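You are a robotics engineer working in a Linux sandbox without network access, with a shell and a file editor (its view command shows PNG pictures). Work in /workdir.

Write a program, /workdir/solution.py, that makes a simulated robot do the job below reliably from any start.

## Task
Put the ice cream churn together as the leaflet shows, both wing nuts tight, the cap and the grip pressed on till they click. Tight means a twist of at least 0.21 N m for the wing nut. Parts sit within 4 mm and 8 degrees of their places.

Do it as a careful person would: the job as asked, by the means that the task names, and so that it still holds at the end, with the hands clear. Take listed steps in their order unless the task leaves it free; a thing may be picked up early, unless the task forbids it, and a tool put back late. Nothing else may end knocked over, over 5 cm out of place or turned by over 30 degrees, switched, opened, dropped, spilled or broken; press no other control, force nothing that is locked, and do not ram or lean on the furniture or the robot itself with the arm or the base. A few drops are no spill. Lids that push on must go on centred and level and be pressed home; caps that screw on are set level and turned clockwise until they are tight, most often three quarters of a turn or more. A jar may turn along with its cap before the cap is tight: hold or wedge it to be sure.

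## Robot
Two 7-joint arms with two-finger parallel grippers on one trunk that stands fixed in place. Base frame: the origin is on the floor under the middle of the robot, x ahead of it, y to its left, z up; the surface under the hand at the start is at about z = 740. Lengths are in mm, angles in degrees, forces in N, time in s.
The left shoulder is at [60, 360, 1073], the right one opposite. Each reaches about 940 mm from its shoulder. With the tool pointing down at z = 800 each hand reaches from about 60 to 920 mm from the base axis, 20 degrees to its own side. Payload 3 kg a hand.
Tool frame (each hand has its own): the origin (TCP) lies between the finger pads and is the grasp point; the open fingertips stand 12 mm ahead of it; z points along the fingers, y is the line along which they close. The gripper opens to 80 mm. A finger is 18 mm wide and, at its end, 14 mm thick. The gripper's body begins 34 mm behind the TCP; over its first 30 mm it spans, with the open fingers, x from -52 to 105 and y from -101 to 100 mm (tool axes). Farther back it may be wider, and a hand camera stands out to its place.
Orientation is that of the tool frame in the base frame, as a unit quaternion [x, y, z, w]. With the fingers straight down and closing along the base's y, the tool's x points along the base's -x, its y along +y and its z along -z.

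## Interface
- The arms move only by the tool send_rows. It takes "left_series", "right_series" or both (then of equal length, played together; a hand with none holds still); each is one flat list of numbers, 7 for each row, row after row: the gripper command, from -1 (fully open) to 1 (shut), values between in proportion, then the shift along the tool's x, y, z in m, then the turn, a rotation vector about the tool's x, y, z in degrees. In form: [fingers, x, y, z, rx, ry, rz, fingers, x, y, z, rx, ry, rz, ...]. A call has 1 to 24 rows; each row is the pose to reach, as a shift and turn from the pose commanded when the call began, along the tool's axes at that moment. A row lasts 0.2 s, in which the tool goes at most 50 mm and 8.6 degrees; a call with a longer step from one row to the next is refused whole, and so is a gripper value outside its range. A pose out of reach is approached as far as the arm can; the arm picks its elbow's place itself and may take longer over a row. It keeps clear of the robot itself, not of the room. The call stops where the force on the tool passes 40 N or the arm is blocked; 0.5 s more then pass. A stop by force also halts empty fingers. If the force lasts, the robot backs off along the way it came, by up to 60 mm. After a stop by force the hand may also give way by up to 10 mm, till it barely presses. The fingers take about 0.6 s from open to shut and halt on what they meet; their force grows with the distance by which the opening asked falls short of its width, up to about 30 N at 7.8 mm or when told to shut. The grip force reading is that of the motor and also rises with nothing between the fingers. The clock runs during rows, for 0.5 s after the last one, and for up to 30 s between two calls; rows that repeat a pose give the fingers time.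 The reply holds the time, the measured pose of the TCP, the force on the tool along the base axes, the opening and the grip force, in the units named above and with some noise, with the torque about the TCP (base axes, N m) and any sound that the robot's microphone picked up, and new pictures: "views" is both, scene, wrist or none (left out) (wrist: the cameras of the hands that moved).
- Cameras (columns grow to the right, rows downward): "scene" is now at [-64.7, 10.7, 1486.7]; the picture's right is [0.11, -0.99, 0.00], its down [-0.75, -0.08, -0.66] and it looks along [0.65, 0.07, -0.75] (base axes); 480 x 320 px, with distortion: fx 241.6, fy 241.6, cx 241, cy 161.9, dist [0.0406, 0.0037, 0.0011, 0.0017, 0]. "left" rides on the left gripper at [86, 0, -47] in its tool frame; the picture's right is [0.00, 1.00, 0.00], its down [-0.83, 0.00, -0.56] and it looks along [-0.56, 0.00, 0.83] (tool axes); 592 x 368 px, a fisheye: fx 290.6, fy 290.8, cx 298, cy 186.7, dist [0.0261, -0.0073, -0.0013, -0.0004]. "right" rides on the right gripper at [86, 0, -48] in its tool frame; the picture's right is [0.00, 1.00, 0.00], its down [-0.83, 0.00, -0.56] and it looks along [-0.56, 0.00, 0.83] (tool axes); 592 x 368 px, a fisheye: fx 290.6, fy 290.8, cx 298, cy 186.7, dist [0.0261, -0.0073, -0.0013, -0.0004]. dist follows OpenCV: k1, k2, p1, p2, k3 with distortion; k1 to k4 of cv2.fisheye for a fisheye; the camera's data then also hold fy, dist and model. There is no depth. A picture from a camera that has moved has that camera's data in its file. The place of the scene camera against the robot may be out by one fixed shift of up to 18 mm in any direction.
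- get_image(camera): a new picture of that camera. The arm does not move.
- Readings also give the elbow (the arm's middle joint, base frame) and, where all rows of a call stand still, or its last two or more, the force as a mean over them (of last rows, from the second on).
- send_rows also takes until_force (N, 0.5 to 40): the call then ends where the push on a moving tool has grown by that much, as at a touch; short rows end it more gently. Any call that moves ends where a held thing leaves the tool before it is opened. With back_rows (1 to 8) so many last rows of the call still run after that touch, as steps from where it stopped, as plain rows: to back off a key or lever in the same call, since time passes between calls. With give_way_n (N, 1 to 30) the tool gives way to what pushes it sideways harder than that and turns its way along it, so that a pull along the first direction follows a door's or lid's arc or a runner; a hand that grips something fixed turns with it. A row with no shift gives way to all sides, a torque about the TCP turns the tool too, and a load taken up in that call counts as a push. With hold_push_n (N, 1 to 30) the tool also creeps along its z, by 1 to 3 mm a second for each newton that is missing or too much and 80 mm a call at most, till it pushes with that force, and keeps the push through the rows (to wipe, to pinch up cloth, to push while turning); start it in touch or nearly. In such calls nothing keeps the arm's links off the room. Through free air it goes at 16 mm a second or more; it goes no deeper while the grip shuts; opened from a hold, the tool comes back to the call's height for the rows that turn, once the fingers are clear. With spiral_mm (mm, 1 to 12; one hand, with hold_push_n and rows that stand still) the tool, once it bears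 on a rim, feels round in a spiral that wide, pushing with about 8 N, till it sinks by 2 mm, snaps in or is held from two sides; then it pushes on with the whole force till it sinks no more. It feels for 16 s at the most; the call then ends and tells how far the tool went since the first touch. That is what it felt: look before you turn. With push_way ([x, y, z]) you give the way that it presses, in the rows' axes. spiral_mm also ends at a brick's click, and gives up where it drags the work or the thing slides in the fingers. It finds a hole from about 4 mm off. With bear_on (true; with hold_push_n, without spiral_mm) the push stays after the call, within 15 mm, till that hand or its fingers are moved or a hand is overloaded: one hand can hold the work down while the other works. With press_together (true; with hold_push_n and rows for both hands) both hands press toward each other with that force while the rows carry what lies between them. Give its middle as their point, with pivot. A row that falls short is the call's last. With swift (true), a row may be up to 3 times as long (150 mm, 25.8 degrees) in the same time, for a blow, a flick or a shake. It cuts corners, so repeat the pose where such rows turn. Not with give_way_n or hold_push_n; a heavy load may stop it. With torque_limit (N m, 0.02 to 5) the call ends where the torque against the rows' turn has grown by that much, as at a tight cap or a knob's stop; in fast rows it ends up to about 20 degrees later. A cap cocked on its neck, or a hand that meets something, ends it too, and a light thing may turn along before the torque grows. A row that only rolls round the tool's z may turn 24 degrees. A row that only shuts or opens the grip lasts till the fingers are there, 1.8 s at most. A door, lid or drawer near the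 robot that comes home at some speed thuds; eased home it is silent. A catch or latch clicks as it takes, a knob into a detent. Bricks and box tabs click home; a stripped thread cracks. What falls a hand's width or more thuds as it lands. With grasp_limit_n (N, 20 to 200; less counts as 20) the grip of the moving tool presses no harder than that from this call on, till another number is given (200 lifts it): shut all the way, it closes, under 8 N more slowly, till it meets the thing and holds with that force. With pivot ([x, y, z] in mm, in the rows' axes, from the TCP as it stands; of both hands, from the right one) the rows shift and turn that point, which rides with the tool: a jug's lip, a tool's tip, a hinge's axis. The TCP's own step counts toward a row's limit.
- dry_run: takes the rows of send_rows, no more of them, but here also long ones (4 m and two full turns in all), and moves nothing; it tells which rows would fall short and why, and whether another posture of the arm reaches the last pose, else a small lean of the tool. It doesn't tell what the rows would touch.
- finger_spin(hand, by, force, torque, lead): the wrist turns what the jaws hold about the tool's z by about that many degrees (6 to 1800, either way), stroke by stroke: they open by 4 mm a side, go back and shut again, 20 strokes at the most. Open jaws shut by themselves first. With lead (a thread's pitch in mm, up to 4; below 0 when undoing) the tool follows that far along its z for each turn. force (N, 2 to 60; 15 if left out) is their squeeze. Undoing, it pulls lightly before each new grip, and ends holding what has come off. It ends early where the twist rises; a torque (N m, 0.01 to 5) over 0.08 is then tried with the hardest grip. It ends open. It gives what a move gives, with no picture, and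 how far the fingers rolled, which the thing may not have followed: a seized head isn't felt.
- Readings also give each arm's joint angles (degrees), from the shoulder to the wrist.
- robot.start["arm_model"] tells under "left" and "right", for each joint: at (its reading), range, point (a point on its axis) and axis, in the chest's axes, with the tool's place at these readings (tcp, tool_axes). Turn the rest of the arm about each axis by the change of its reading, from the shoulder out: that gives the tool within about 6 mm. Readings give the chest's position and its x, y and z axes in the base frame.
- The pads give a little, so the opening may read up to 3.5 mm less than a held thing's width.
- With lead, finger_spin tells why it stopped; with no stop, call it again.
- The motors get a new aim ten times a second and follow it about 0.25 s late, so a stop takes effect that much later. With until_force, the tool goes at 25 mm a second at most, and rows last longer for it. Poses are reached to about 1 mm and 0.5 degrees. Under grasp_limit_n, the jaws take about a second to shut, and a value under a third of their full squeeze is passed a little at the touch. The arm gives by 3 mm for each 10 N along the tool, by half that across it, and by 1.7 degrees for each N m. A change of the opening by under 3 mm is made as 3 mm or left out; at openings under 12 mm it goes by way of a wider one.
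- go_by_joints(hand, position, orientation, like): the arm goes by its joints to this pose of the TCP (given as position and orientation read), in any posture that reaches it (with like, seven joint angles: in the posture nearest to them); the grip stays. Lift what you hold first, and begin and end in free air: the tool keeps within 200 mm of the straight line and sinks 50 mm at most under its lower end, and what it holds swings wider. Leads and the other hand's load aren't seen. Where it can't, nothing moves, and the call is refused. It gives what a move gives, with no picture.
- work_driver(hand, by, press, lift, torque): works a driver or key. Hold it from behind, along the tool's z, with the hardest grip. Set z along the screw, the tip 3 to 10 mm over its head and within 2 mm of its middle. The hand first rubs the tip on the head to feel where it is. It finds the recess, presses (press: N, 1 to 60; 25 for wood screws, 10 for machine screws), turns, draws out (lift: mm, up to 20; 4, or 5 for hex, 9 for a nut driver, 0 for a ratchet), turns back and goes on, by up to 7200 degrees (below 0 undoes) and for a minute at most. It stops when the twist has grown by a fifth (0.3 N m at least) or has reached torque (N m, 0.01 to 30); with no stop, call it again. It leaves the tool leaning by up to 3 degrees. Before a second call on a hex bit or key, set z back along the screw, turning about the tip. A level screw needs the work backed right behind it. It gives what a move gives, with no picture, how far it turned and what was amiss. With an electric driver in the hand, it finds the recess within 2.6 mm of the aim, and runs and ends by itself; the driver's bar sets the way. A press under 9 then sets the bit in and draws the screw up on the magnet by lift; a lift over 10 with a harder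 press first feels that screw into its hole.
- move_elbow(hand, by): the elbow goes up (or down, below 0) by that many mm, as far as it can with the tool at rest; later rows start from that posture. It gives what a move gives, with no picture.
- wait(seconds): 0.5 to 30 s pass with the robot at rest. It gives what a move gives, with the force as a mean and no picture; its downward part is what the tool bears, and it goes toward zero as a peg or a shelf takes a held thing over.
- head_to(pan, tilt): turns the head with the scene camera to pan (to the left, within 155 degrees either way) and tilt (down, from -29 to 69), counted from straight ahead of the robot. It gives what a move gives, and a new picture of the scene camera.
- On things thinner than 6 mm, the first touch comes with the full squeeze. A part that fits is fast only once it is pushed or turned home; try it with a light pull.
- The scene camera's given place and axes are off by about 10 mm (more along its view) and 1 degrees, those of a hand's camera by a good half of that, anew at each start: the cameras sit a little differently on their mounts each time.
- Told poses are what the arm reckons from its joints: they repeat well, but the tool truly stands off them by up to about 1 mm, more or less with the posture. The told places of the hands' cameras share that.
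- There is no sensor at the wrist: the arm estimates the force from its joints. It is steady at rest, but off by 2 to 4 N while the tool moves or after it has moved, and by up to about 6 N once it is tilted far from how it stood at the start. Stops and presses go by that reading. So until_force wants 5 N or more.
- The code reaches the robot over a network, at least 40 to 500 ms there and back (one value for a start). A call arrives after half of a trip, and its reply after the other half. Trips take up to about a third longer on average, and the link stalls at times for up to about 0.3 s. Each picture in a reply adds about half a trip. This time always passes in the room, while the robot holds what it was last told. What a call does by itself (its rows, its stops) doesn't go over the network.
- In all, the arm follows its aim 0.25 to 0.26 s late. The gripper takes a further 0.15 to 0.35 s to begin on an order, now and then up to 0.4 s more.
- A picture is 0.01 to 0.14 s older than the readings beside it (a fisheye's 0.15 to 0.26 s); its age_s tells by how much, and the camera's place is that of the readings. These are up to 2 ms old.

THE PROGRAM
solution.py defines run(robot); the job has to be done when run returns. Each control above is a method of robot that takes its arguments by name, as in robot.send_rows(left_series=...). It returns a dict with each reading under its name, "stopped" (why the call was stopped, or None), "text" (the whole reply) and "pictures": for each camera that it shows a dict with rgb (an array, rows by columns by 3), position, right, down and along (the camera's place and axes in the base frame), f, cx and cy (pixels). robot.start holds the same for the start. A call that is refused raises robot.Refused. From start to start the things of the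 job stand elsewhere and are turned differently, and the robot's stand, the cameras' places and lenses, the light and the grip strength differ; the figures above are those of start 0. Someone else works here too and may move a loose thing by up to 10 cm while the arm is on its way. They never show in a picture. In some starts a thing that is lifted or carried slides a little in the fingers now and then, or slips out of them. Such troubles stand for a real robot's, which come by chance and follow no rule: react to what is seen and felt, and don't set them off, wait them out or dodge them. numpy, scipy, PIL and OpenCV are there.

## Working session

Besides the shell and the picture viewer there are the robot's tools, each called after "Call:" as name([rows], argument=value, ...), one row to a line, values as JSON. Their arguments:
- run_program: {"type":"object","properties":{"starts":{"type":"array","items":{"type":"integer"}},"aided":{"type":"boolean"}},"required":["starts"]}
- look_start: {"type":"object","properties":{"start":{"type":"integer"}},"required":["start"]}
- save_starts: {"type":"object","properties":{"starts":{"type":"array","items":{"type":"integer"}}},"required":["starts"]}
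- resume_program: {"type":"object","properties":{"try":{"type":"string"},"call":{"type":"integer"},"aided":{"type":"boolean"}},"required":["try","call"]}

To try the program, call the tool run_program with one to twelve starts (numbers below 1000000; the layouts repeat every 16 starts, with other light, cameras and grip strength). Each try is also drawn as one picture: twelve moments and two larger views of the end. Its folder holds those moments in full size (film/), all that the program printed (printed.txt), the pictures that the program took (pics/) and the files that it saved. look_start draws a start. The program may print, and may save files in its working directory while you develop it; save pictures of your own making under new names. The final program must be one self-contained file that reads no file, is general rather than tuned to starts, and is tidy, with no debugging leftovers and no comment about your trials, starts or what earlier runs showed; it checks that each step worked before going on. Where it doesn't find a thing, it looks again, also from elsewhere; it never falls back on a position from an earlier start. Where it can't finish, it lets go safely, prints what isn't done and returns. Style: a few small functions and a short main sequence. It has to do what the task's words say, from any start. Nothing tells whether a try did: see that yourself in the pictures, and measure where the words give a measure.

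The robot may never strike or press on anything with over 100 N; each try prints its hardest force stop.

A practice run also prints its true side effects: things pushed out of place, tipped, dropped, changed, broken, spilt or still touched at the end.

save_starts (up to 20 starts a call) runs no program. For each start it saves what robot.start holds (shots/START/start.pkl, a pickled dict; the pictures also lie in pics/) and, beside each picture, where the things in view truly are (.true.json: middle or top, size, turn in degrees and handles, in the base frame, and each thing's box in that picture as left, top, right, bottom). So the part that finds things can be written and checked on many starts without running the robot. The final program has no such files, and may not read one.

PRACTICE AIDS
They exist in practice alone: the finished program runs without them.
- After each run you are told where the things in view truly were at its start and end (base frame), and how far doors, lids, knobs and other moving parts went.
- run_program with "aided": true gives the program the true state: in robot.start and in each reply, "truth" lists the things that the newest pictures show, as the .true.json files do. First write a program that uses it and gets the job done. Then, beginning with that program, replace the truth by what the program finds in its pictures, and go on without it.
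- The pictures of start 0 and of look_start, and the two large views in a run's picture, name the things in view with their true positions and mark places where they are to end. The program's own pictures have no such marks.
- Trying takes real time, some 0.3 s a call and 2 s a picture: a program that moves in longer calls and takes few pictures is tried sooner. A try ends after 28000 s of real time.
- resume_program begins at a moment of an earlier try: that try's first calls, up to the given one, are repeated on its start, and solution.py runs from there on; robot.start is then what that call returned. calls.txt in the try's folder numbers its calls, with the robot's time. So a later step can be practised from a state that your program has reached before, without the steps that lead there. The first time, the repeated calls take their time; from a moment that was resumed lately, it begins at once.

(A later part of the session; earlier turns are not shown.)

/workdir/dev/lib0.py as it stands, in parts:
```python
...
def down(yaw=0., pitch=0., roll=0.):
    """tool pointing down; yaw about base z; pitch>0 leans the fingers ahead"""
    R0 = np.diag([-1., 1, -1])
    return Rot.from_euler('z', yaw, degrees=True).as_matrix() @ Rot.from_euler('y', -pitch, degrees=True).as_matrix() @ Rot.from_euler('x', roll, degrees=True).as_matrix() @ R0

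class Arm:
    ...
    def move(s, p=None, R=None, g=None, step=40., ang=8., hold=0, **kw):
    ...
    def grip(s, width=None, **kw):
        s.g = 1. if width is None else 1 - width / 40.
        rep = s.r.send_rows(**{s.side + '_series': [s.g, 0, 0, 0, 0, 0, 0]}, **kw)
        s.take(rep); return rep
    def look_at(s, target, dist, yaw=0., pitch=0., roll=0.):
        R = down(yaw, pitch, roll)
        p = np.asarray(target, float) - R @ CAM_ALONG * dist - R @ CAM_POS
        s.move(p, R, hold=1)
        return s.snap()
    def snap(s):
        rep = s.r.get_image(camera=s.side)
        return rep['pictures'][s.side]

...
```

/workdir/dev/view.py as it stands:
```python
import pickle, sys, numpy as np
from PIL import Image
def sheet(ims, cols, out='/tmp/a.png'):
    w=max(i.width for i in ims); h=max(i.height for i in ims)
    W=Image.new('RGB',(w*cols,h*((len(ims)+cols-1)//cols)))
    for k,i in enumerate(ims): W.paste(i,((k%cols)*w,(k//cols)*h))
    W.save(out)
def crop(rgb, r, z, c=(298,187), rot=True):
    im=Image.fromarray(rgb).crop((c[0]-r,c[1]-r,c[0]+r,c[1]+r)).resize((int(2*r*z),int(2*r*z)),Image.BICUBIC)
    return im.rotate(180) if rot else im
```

View /tmp/a.png

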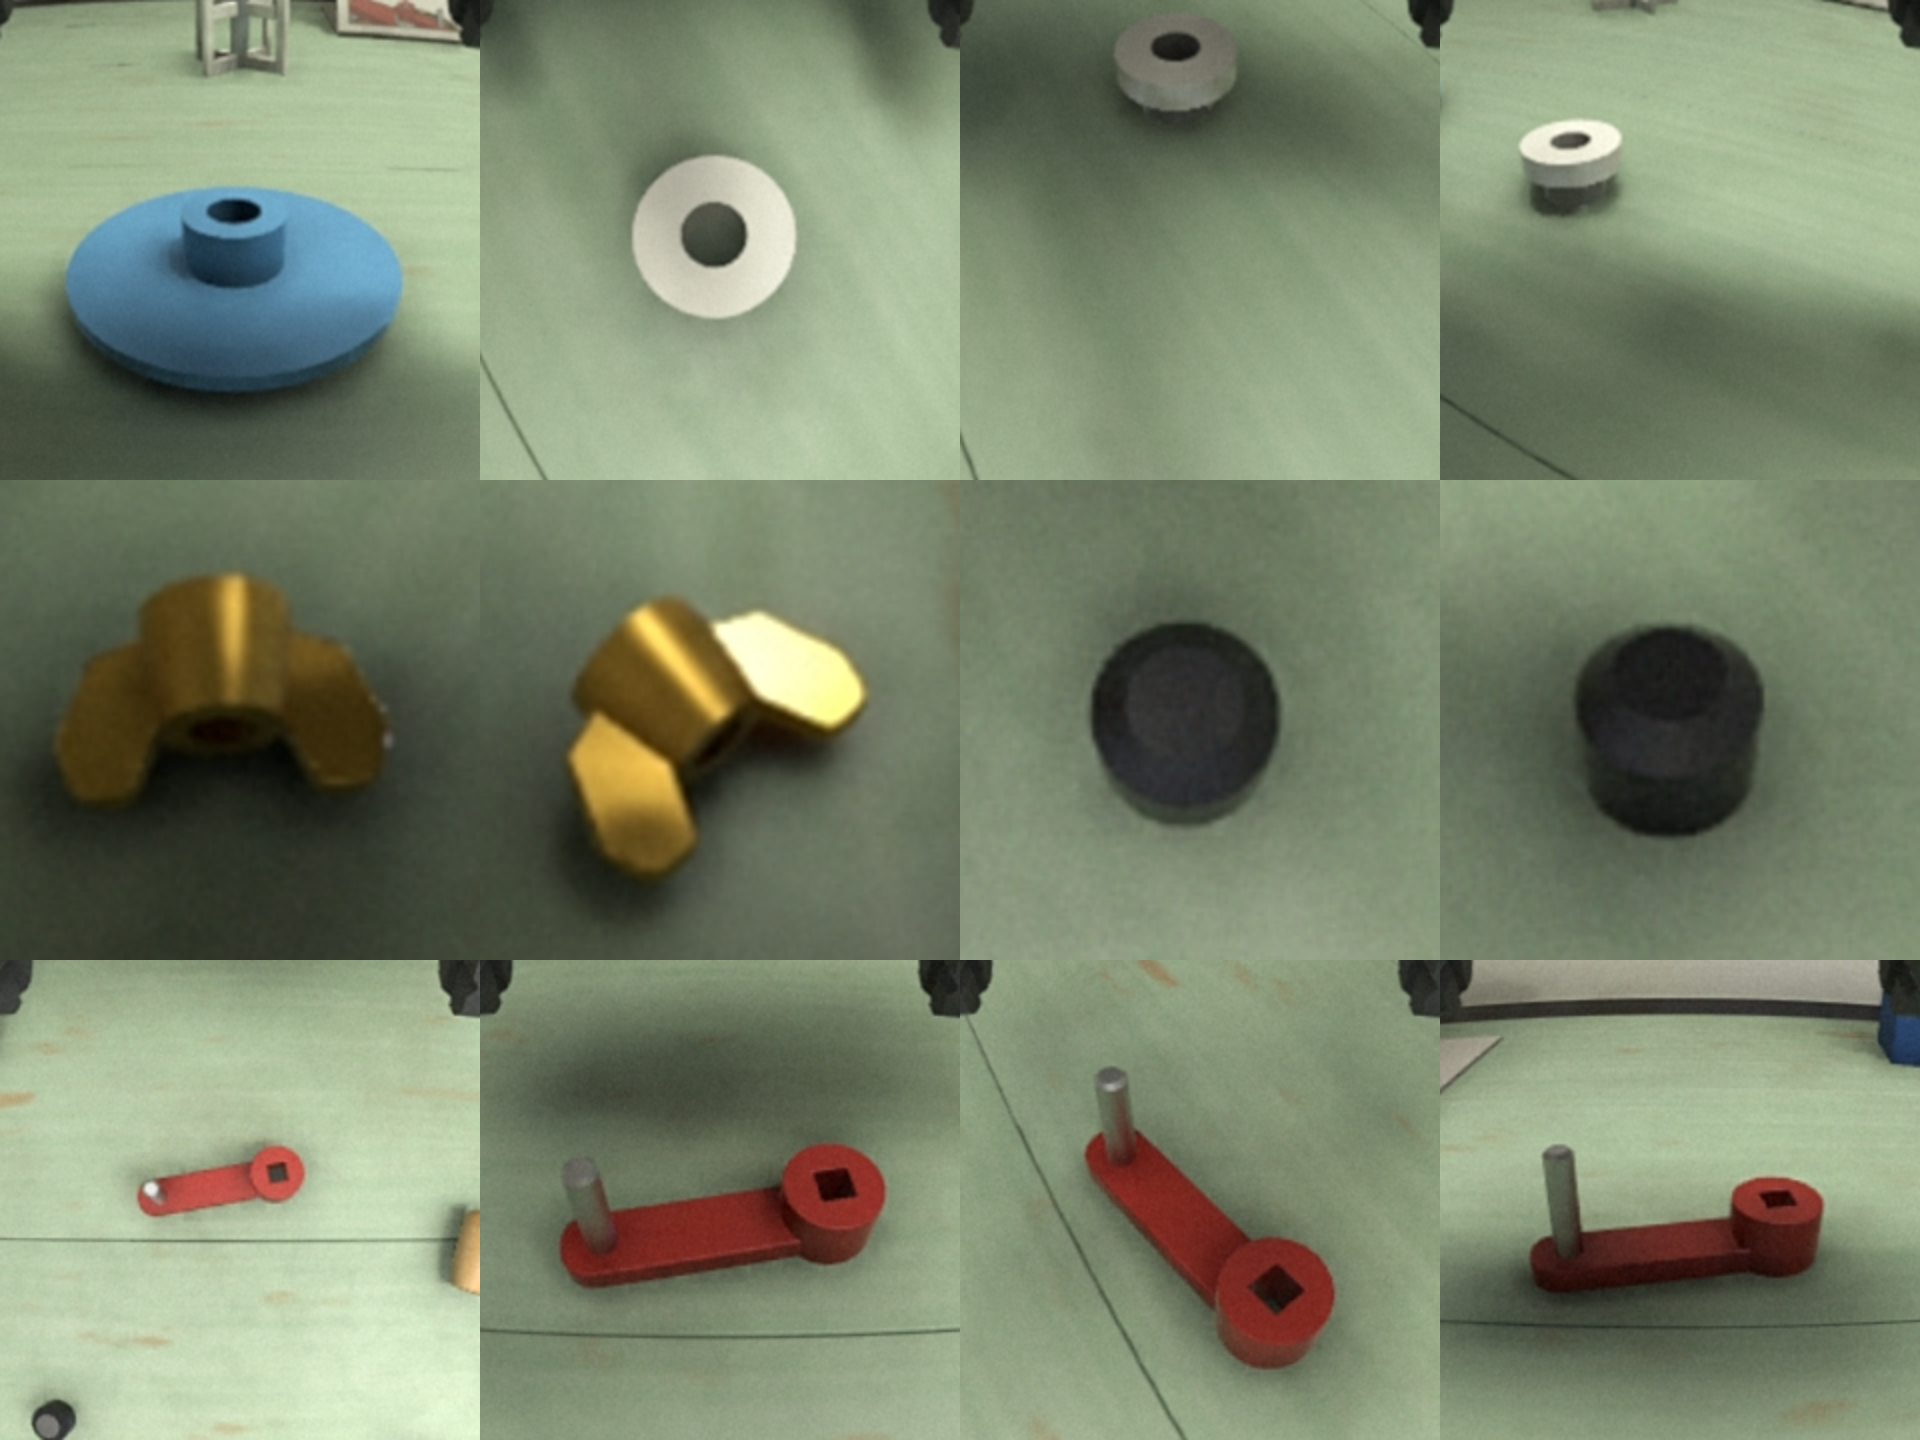

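View /tmp/b.png

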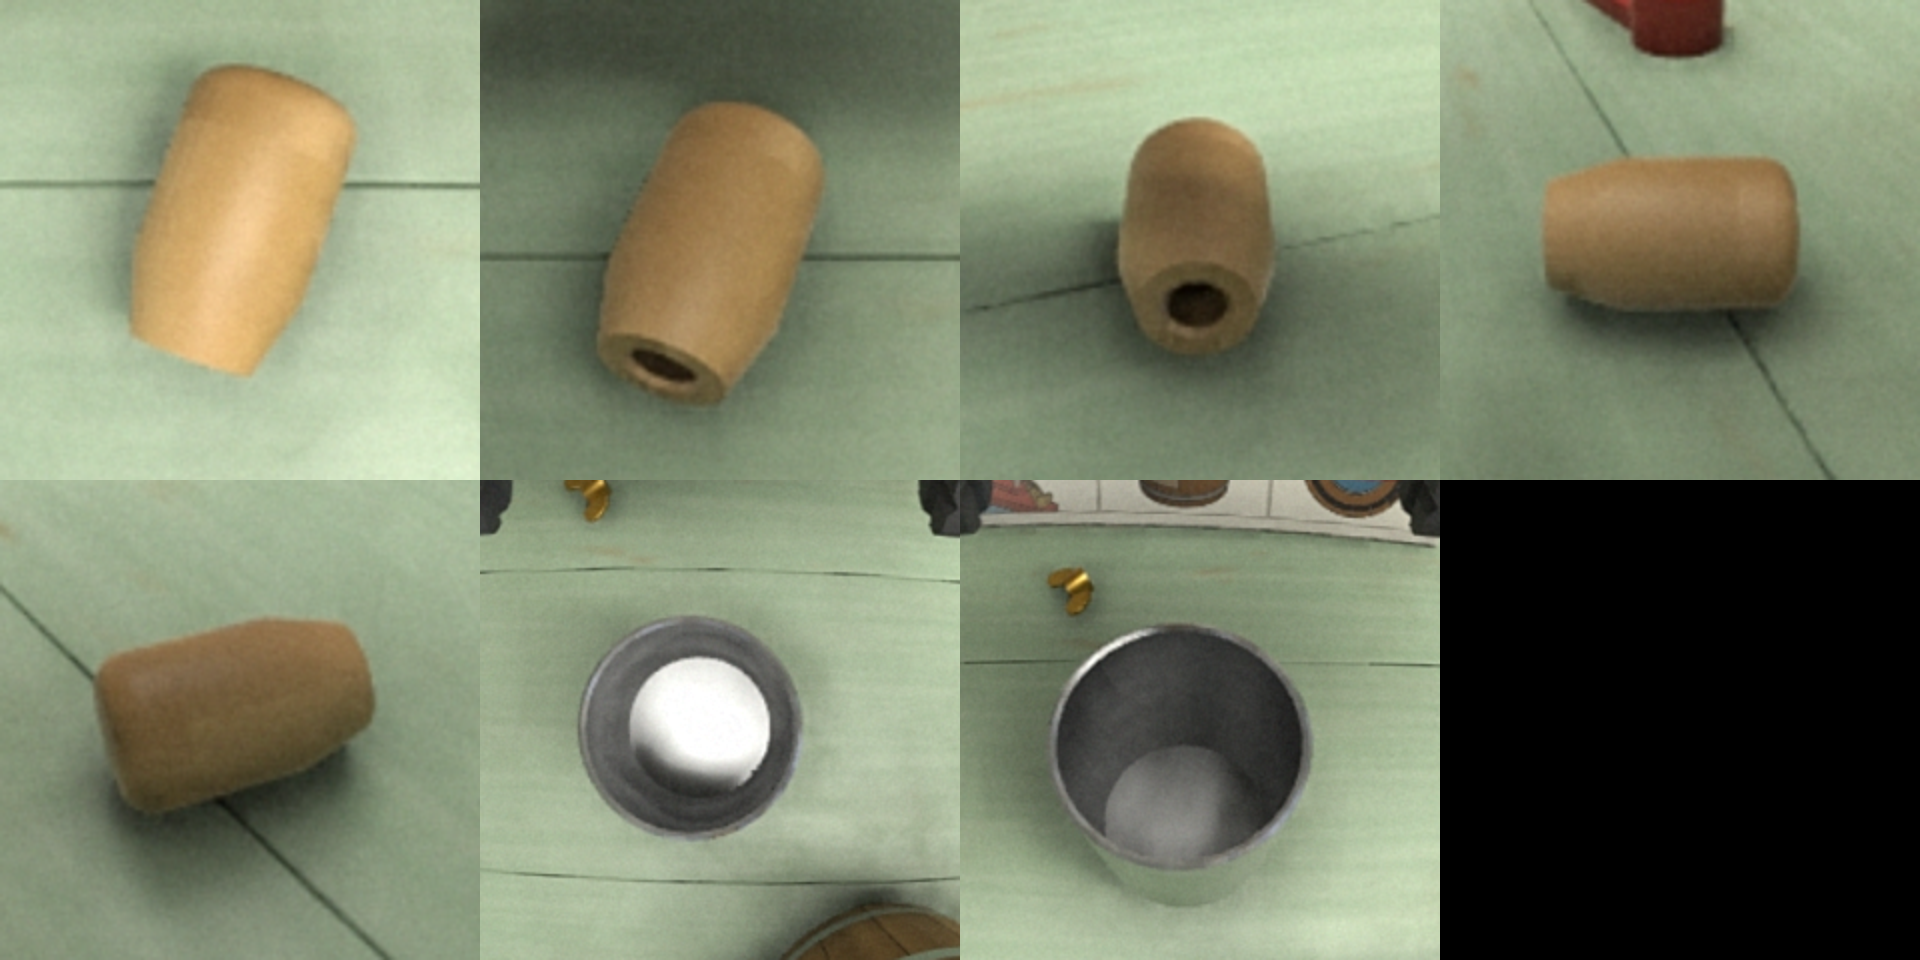

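View /tmp/c.png

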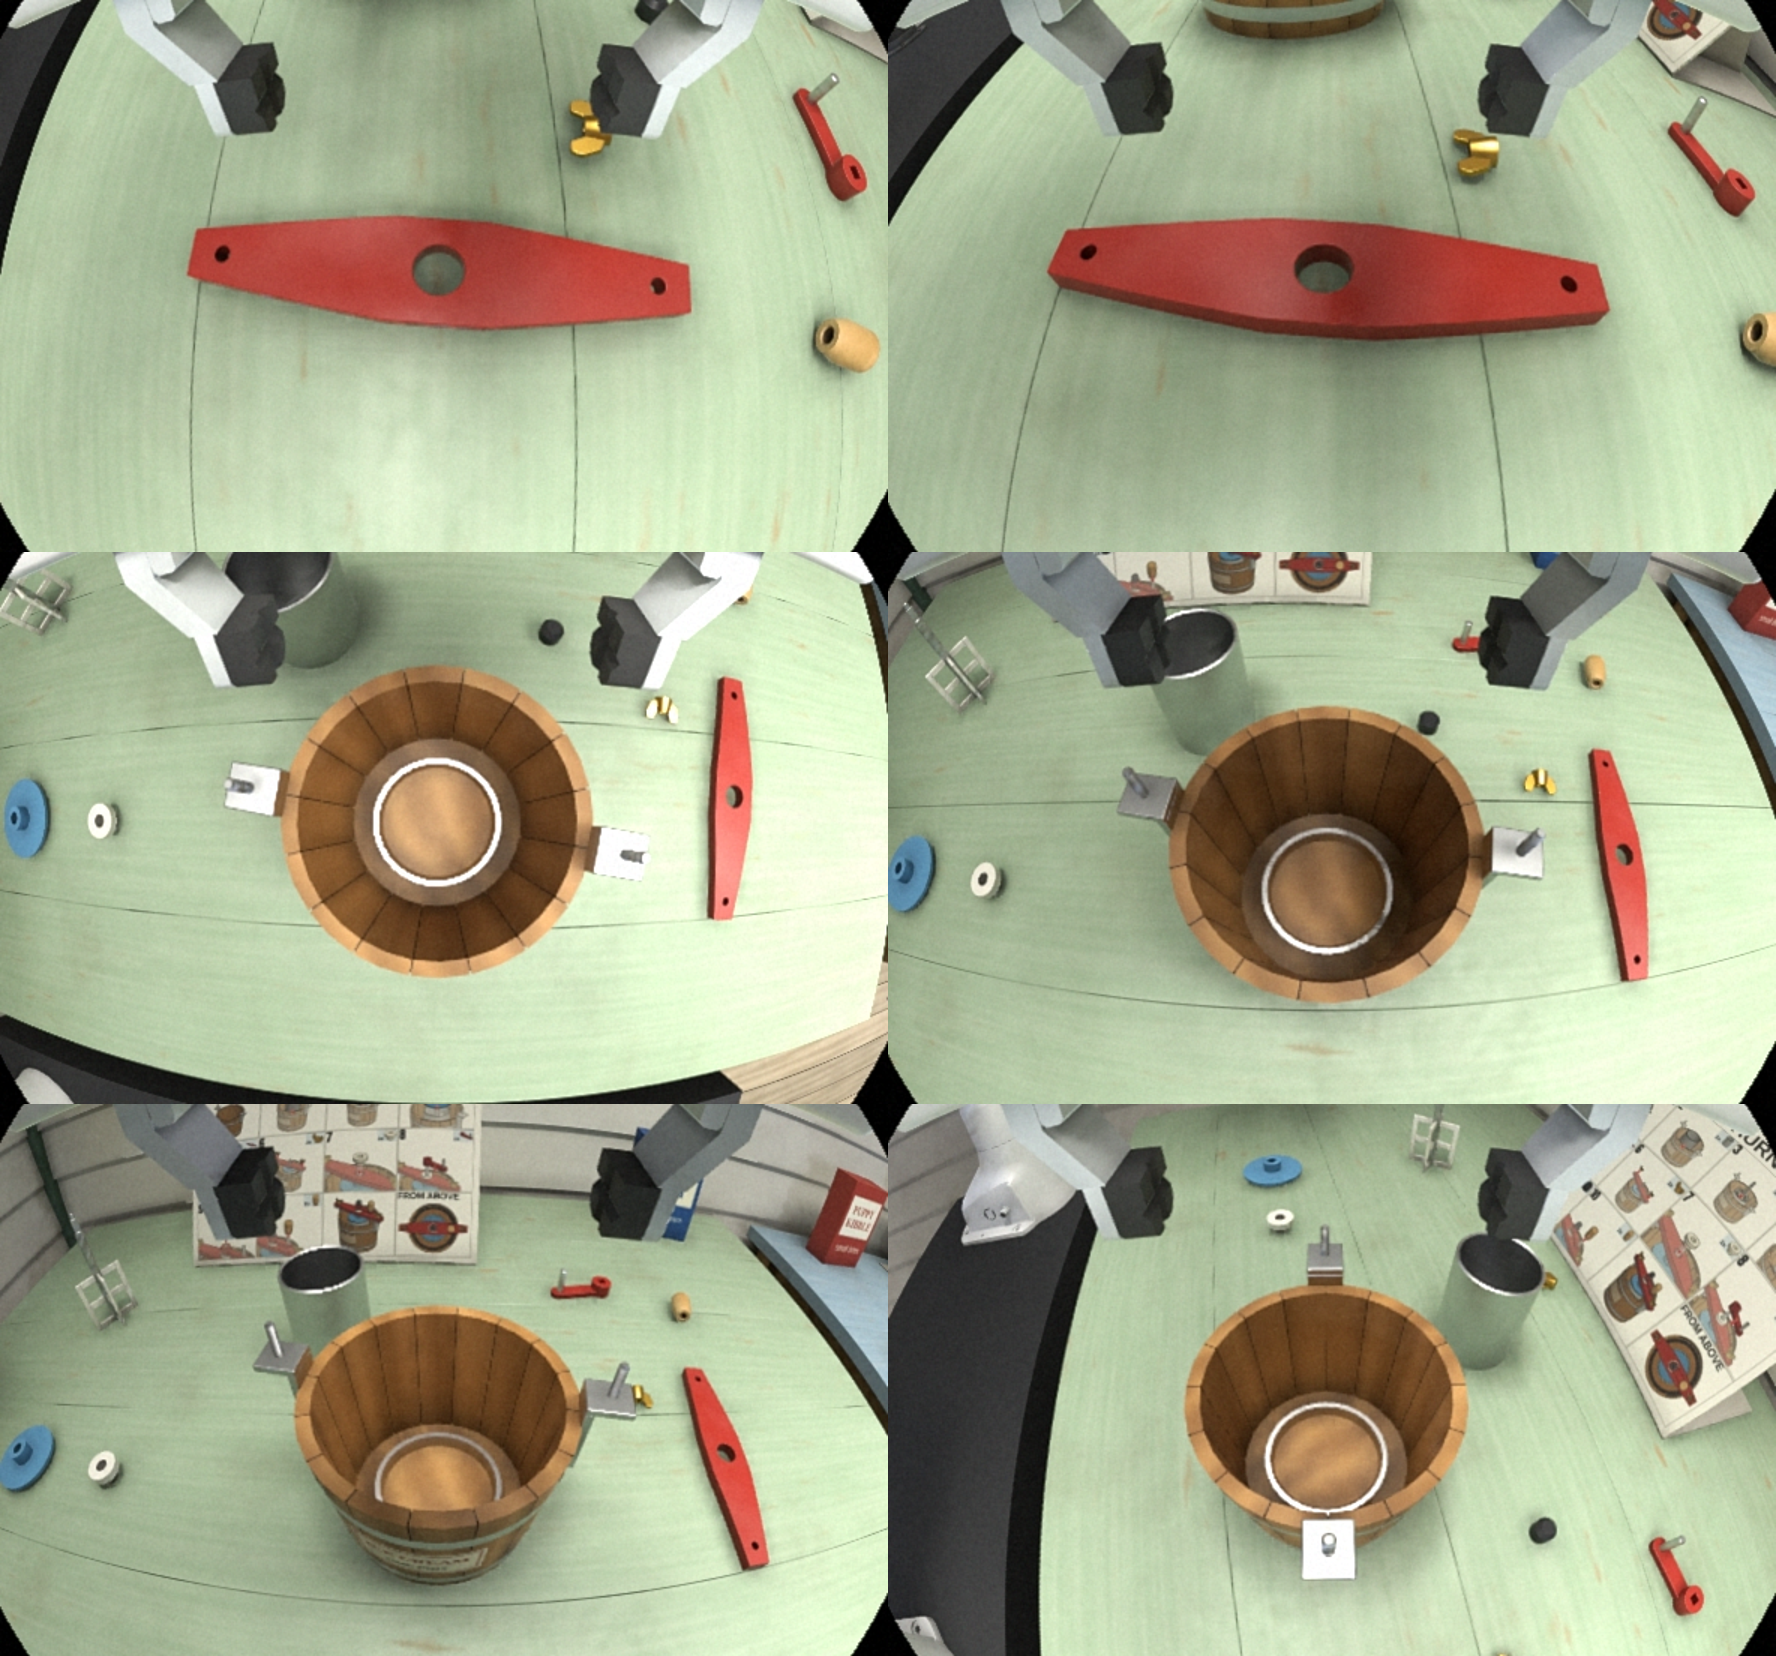

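View /workdir/runs/004_start13/film.png

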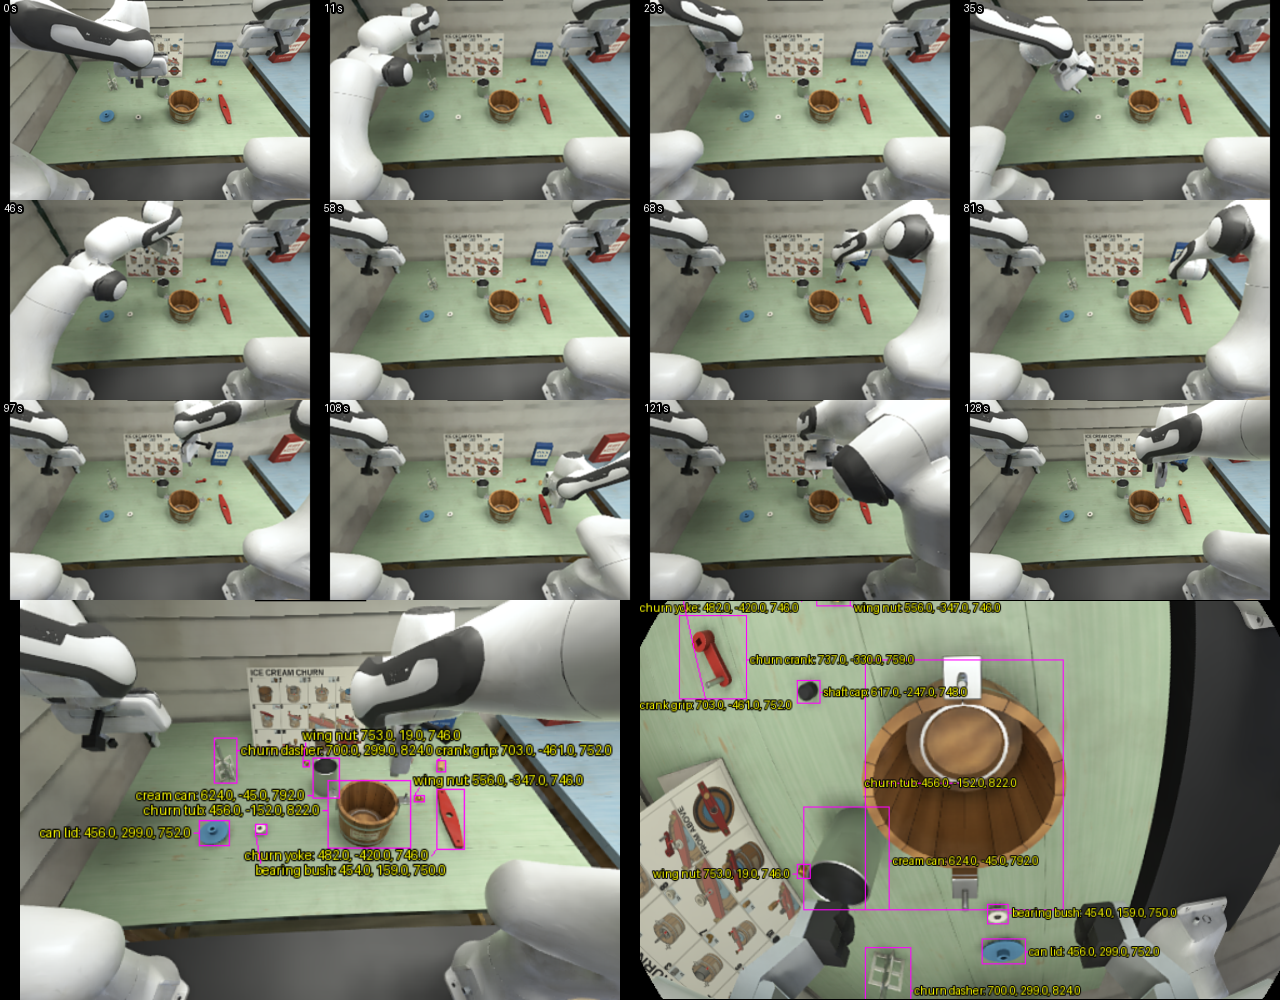

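```bash
cd /workdir/dev && cat > e3.py <<'EOF'
def run(robot):
    L = Arm(robot, 'left'); Rr = Arm(robot, 'right')
    out = {}
    # right hand looks at the left gripper from its side
    L.move([560, 200, 1100], down(0))
    out['side'] = []
    def shot():
        pic = Rr.snap(); out['side'].append((pic, L.p, L.R, L.w, L.q, Rr.p, Rr.R))
    Rr.move([560, -200, 1120], down(90, 45))
    Rr.look_at([560, 200, 1150], 380, 90, 56); shot()
    L.move(None, down(-90)); shot()
    L.grip(); shot()
    L.grip(80)
    L.move(None, down(0))
    Rr.look_at([560, 200, 1120], 260, 90, 56); shot()
    L.move(None, down(-45)); shot()
    L.move([560, 150, 1100], down(-90)); shot()
    Rr.move([500, -300, 1100], down(0))
    L.move([600, 250, 950], down(0))
    out['fing'] = []
    for w in (80, 60, 40, 20, 0):
        L.grip(w); out['fing'].append((L.snap(), L.p, L.R, L.w))
        print(L.rep['text'])
    L.grip(80)
    # turns about the last joint over the tub
    out['cal'] = []
    for A, B, park in ((L, Rr, [450, -400, 1100]), (Rr, L, [450, 450, 1100])):
        B.move(park, down(0))
        A.move([560, 18, 1080], down(0))
        for z, yaws in ((1020, (0, -45, -90, 45, 90)),):
            for yaw in yaws:
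                A.move([560, 18, z], down(yaw), hold=1)
                out['cal'].append((A.side, A.snap(), A.p, A.R, A.q)); print(A.p, A.q)
        for (dx, dy, z, yaw, pitch) in ((50, 0, 980, 0, -20), (-60, 0, 1000, 0, 15), (0, 70, 1000, 0, 0), (0, -70, 1000, 0, 0), (0, 0, 1100, 0, 0)):
            A.move([560 + dx, 18 + dy, z], down(yaw, pitch), hold=1)
            out['cal'].append((A.side, A.snap(), A.p, A.R, A.q)); print(A.p, A.q)
    print(robot.dry_run(right_series=[-1, 0.6, 0, 0.1, 0, 0, 0]))
    pickle.dump(out, open('g.pkl', 'wb'))
EOF
cat lib0.py e3.py > ../solution.py
```

```text
(no output)
```

Call:
run_program(starts=[4], aided=true)

```text
start 4: the program ran to its end; ended at 87 s after 76 calls; force stops 0; side effects: none; picture: runs/005_start4/film.png
truly, at the start (base frame, mm): churn tub middle [560.0, 18.0, 822.0], turned -115.0 degrees; cream can middle [923.0, 301.0, 792.0], turned 103.0 degrees; churn dasher middle [805.0, 345.0, 824.0], turned 84.0 degrees; can lid middle [587.0, 355.0, 752.0], turned -158.0 degrees; churn yoke middle [554.0, -264.0, 746.0], turned 88.0 degrees; bearing bush middle [708.0, 205.0, 750.0], turned 32.0 degrees; churn crank middle [746.0, 110.0, 759.0], turned 113.0 degrees; wing nut middle [771.0, -367.0, 746.0], turned -66.0 degrees; wing nut middle [609.0, -365.0, 746.0], turned -89.0 degrees; shaft cap middle [672.0, -223.0, 748.0], turned -47.0 degrees; crank grip middle [849.0, -73.0, 752.0], turned -108.0 degrees
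truly, at the end (base frame, mm): churn tub middle [560.0, 18.0, 822.0], turned -115.0 degrees; cream can middle [923.0, 301.0, 792.0], turned 103.0 degrees; churn dasher middle [805.0, 345.0, 824.0], turned 84.0 degrees; can lid middle [587.0, 355.0, 752.0], turned -158.0 degrees; churn yoke middle [554.0, -264.0, 746.0], turned 88.0 degrees; bearing bush middle [708.0, 205.0, 750.0], turned 32.0 degrees; churn crank middle [746.0, 110.0, 759.0], turned 113.0 degrees; wing nut middle [771.0, -367.0, 746.0], turned -66.0 degrees; wing nut middle [609.0, -365.0, 746.0], turned -89.0 degrees; shaft cap middle [672.0, -223.0, 748.0], turned -47.0 degrees; crank grip middle [849.0, -73.0, 752.0], turned -108.0 degrees
 -12.2]
[ 559.7   17.8 1019.9] [ 48.5  16.3 -12.4 105.1   3.8  58.8 -55.1]
[609.9  18.5 980.1] [ 46.1  39.4 -21.   74.7  22.6  87.2  22.3]
[ 499.6   17.7 1000. ] [ 70.5   6.3 -28.4 126.1 -11.9  37.9  51. ]
[560.1  88.2 999.3] [ 63.   27.1 -25.   94.4  12.9  61.1  34.4]
[ 560.8  -52.4 1000.9] [ 58.8  12.5 -28.6 114.8   7.3  54.6  26.1]
[ 559.7   18.4 1100. ] [ 60.4  13.8 -25.8  97.8   6.3  69.6  33.3]
{'stopped': None, 'text': "right hand would fall short: row 1 (row 1: the arm would meet the robot's body; short by 15.0 mm and 0.0 degrees; no clear posture reaches the last pose from here; it does with the tool turned by [-15.0, 0.0, 0.0] degrees about the base axes)", 'right hand would fall short': "row 1 (row 1: the arm would meet the robot's body; short by 15.0 mm and 0.0 degrees; no clear posture reaches the last pose from here; it does with the tool turned by [-15.0, 0.0, 0.0] degrees about the base axes)", 'truth': [{'name': 'churn tub', 'centre': [560.0, 18.0, 822.0], 'size': [216.0, 164.0, 164.0], 'yaw': -115.0, 'tilt': 0, 'foot_top_z': [740.0, 904.0]},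 {'name': 'cream can', 'centre': [923.0, 301.0, 792.0], 'size': [80.0, 80.0, 105.0], 'yaw': 103.0, 'tilt': 0, 'foot_top_z': [740.0, 845.0]}, {'name': 'churn dasher', 'centre': [805.0, 345.0, 824.0], 'size': [70.0, 70.0, 168.0], 'yaw': 84.0, 'tilt': 0, 'foot_top_z': [740.0, 908.0]}, {'name': 'can lid', 'centre': [587.0, 355.0, 752.0], 'size': [86.0, 82.0, 24.0], 'yaw': -158.0, 'tilt': 0, 'foot_top_z': [740.0, 764.0]}, {'name': 'churn yoke', 'centre': [554.0, -264.0, 746.0], 'size': [224.0, 44.0, 12.0], 'yaw': 88.0, 'tilt': 0, 'foot_top_z': [740.0, 752.0]}, {'name': 'bearing bush', 'centre': [708.0, 205.0, 750.0], 'size': [32.0, 30.0, 20.0], 'yaw': 32.0, 'tilt': 0, 'foot_top_z': [740.0, 760.0]}, {'name': 'churn crank', 'centre': [746.0, 110.0, 759.0], 'size': [82.0, 26.0, 38.0], 'yaw': 113.0, 'tilt': 0, 'foot_top_z': [740.0, 778.0]}, {'name': 'wing nut', 'centre': [771.0, -367.0, 746.0], 'size': [33.0, 15.0, 20.0], 'yaw': -66.0, 'tilt': 100, 'foot_top_z': [737.0, 756.0]}, {'name': 'wing nut', 'centre': [609.0, -365.0, 746.0], 'size': [33.0, 15.0, 20.0], 'yaw': -89.0, 'tilt': 100, 'foot_top_z': [737.0, 756.0]}, {'name': 'shaft cap', 'centre': [672.0, -223.0, 748.0], 'size': [20.0, 20.0, 17.0], 'yaw': -47.0, 'tilt': 0, 'foot_top_z': [740.0, 757.0]}, {'name': 'crank grip', 'centre': [849.0, -73.0, 752.0], 'size': [25.0, 25.0, 40.0], 'yaw': -108.0, 'tilt': 90, 'foot_top_z': [740.0, 765.0]}], 'pictures': {}}
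```

```bash
cd /workdir; head -c 1500 runs/005_start4/printed.txt | head -12; grep -n "^\[" runs/005_start4/printed.txt; python3 -c "
import sys; sys.path.insert(0,'dev')
from view import *
o=pickle.load(open('runs/005_start4/g.pkl','rb'))
ims=[crop(p[0]['rgb'],150,2) for p in o['side']]
sheet(ims,3)
ims=[Image.fromarray(p[0]['rgb']).crop((100,240,500,368)).rotate(180).resize((1200,384),Image.BICUBIC) for p in o['fing'][::2]]
sheet(ims,1,'/tmp/b.png')
"
```

```text
time_s: 28.3
left_position: [600.0, 249.7, 950.6]
left_orientation: [-0.001, 1.0, -0.001, 0.0]
left_contact_force: [0.3, -1.6, 0.6]
left_mean force: [0.32, -1.59, 0.55]
left_torque: [-0.06, -0.06, -0.05]
left_grip_width: 79.9
left_grip_force: 0.0
left_joint angles: [12.2, 9.5, -0.6, 125.6, 0.2, 44.9, 11.5]
left_elbow: [191.0, 333.0, 1371.0]
right_position: [497.3, -299.7, 1100.6]
right_orientation: [0.003, 1.0, -0.002, 0.001]
116:[ 560.5   17.3 1019.8] [ 25.4  12.8   9.6 109.7  -2.5  57.5  36.2]
117:[ 560.4   17.9 1020.4] [ 21.3  13.   13.9 109.7  -3.6  57.7  -8.7]
118:[ 559.8   18.1 1020.1] [ 17.4  13.2  18.1 109.8  -4.9  57.8 -52.1]
119:[ 559.8   18.3 1019.8] [ 28.4  12.5   6.2 110.2  -1.3  57.1  80.4]
120:[ 559.6   17.3 1020.1] [ 63.3  14.4 -30.8 109.9   8.6  57.7 118.3]
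121:[610.5  19.4 979.6] [ 39.4  34.3 -13.9  81.6  16.7  83.8  22.3]
122:[ 499.4   17.2 1000.4] [ 58.9   1.9 -19.5 131.  -15.   36.3  50.7]
123:[ 560.4   88.9 1000.1] [ 50.2   8.6 -22.4 119.3   4.2  52.9  25.4]
124:[560.1 -52.7 999.7] [ 56.3  22.1 -19.  100.5   8.2  58.8  34.8]
125:[ 560.3   18.3 1100. ] [ 53.9   9.5 -21.  102.8   3.6  68.2  31.8]
126:[ 560.    17.6 1019.1] [ 24.5  16.5  13.8 104.9  -4.6  59.   40.2]
127:[ 560.    17.9 1020.5] [ 29.   16.3   8.8 104.7  -2.9  59.3  84.1]
128:[ 560.3   18.4 1019.7] [ 69.3  19.5 -35.7 104.6  13.3  60.  118.5]
129:[ 560.4   17.5 1019.9] [ 54.   17.1 -18.6 104.4   6.2  59.8 -12.2]
130:[ 559.7   17.8 1019.9] [ 48.5  16.3 -12.4 105.1   3.8  58.8 -55.1]
131:[609.9  18.5 980.1] [ 46.1  39.4 -21.   74.7  22.6  87.2  22.3]
132:[ 499.6   17.7 1000. ] [ 70.5   6.3 -28.4 126.1 -11.9  37.9  51. ]
133:[560.1  88.2 999.3] [ 63.   27.1 -25.   94.4  12.9  61.1  34.4]
134:[ 560.8  -52.4 1000.9] [ 58.8  12.5 -28.6 114.8   7.3  54.6  26.1]
135:[ 559.7   18.4 1100. ] [ 60.4  13.8 -25.8  97.8   6.3  69.6  33.3]
```

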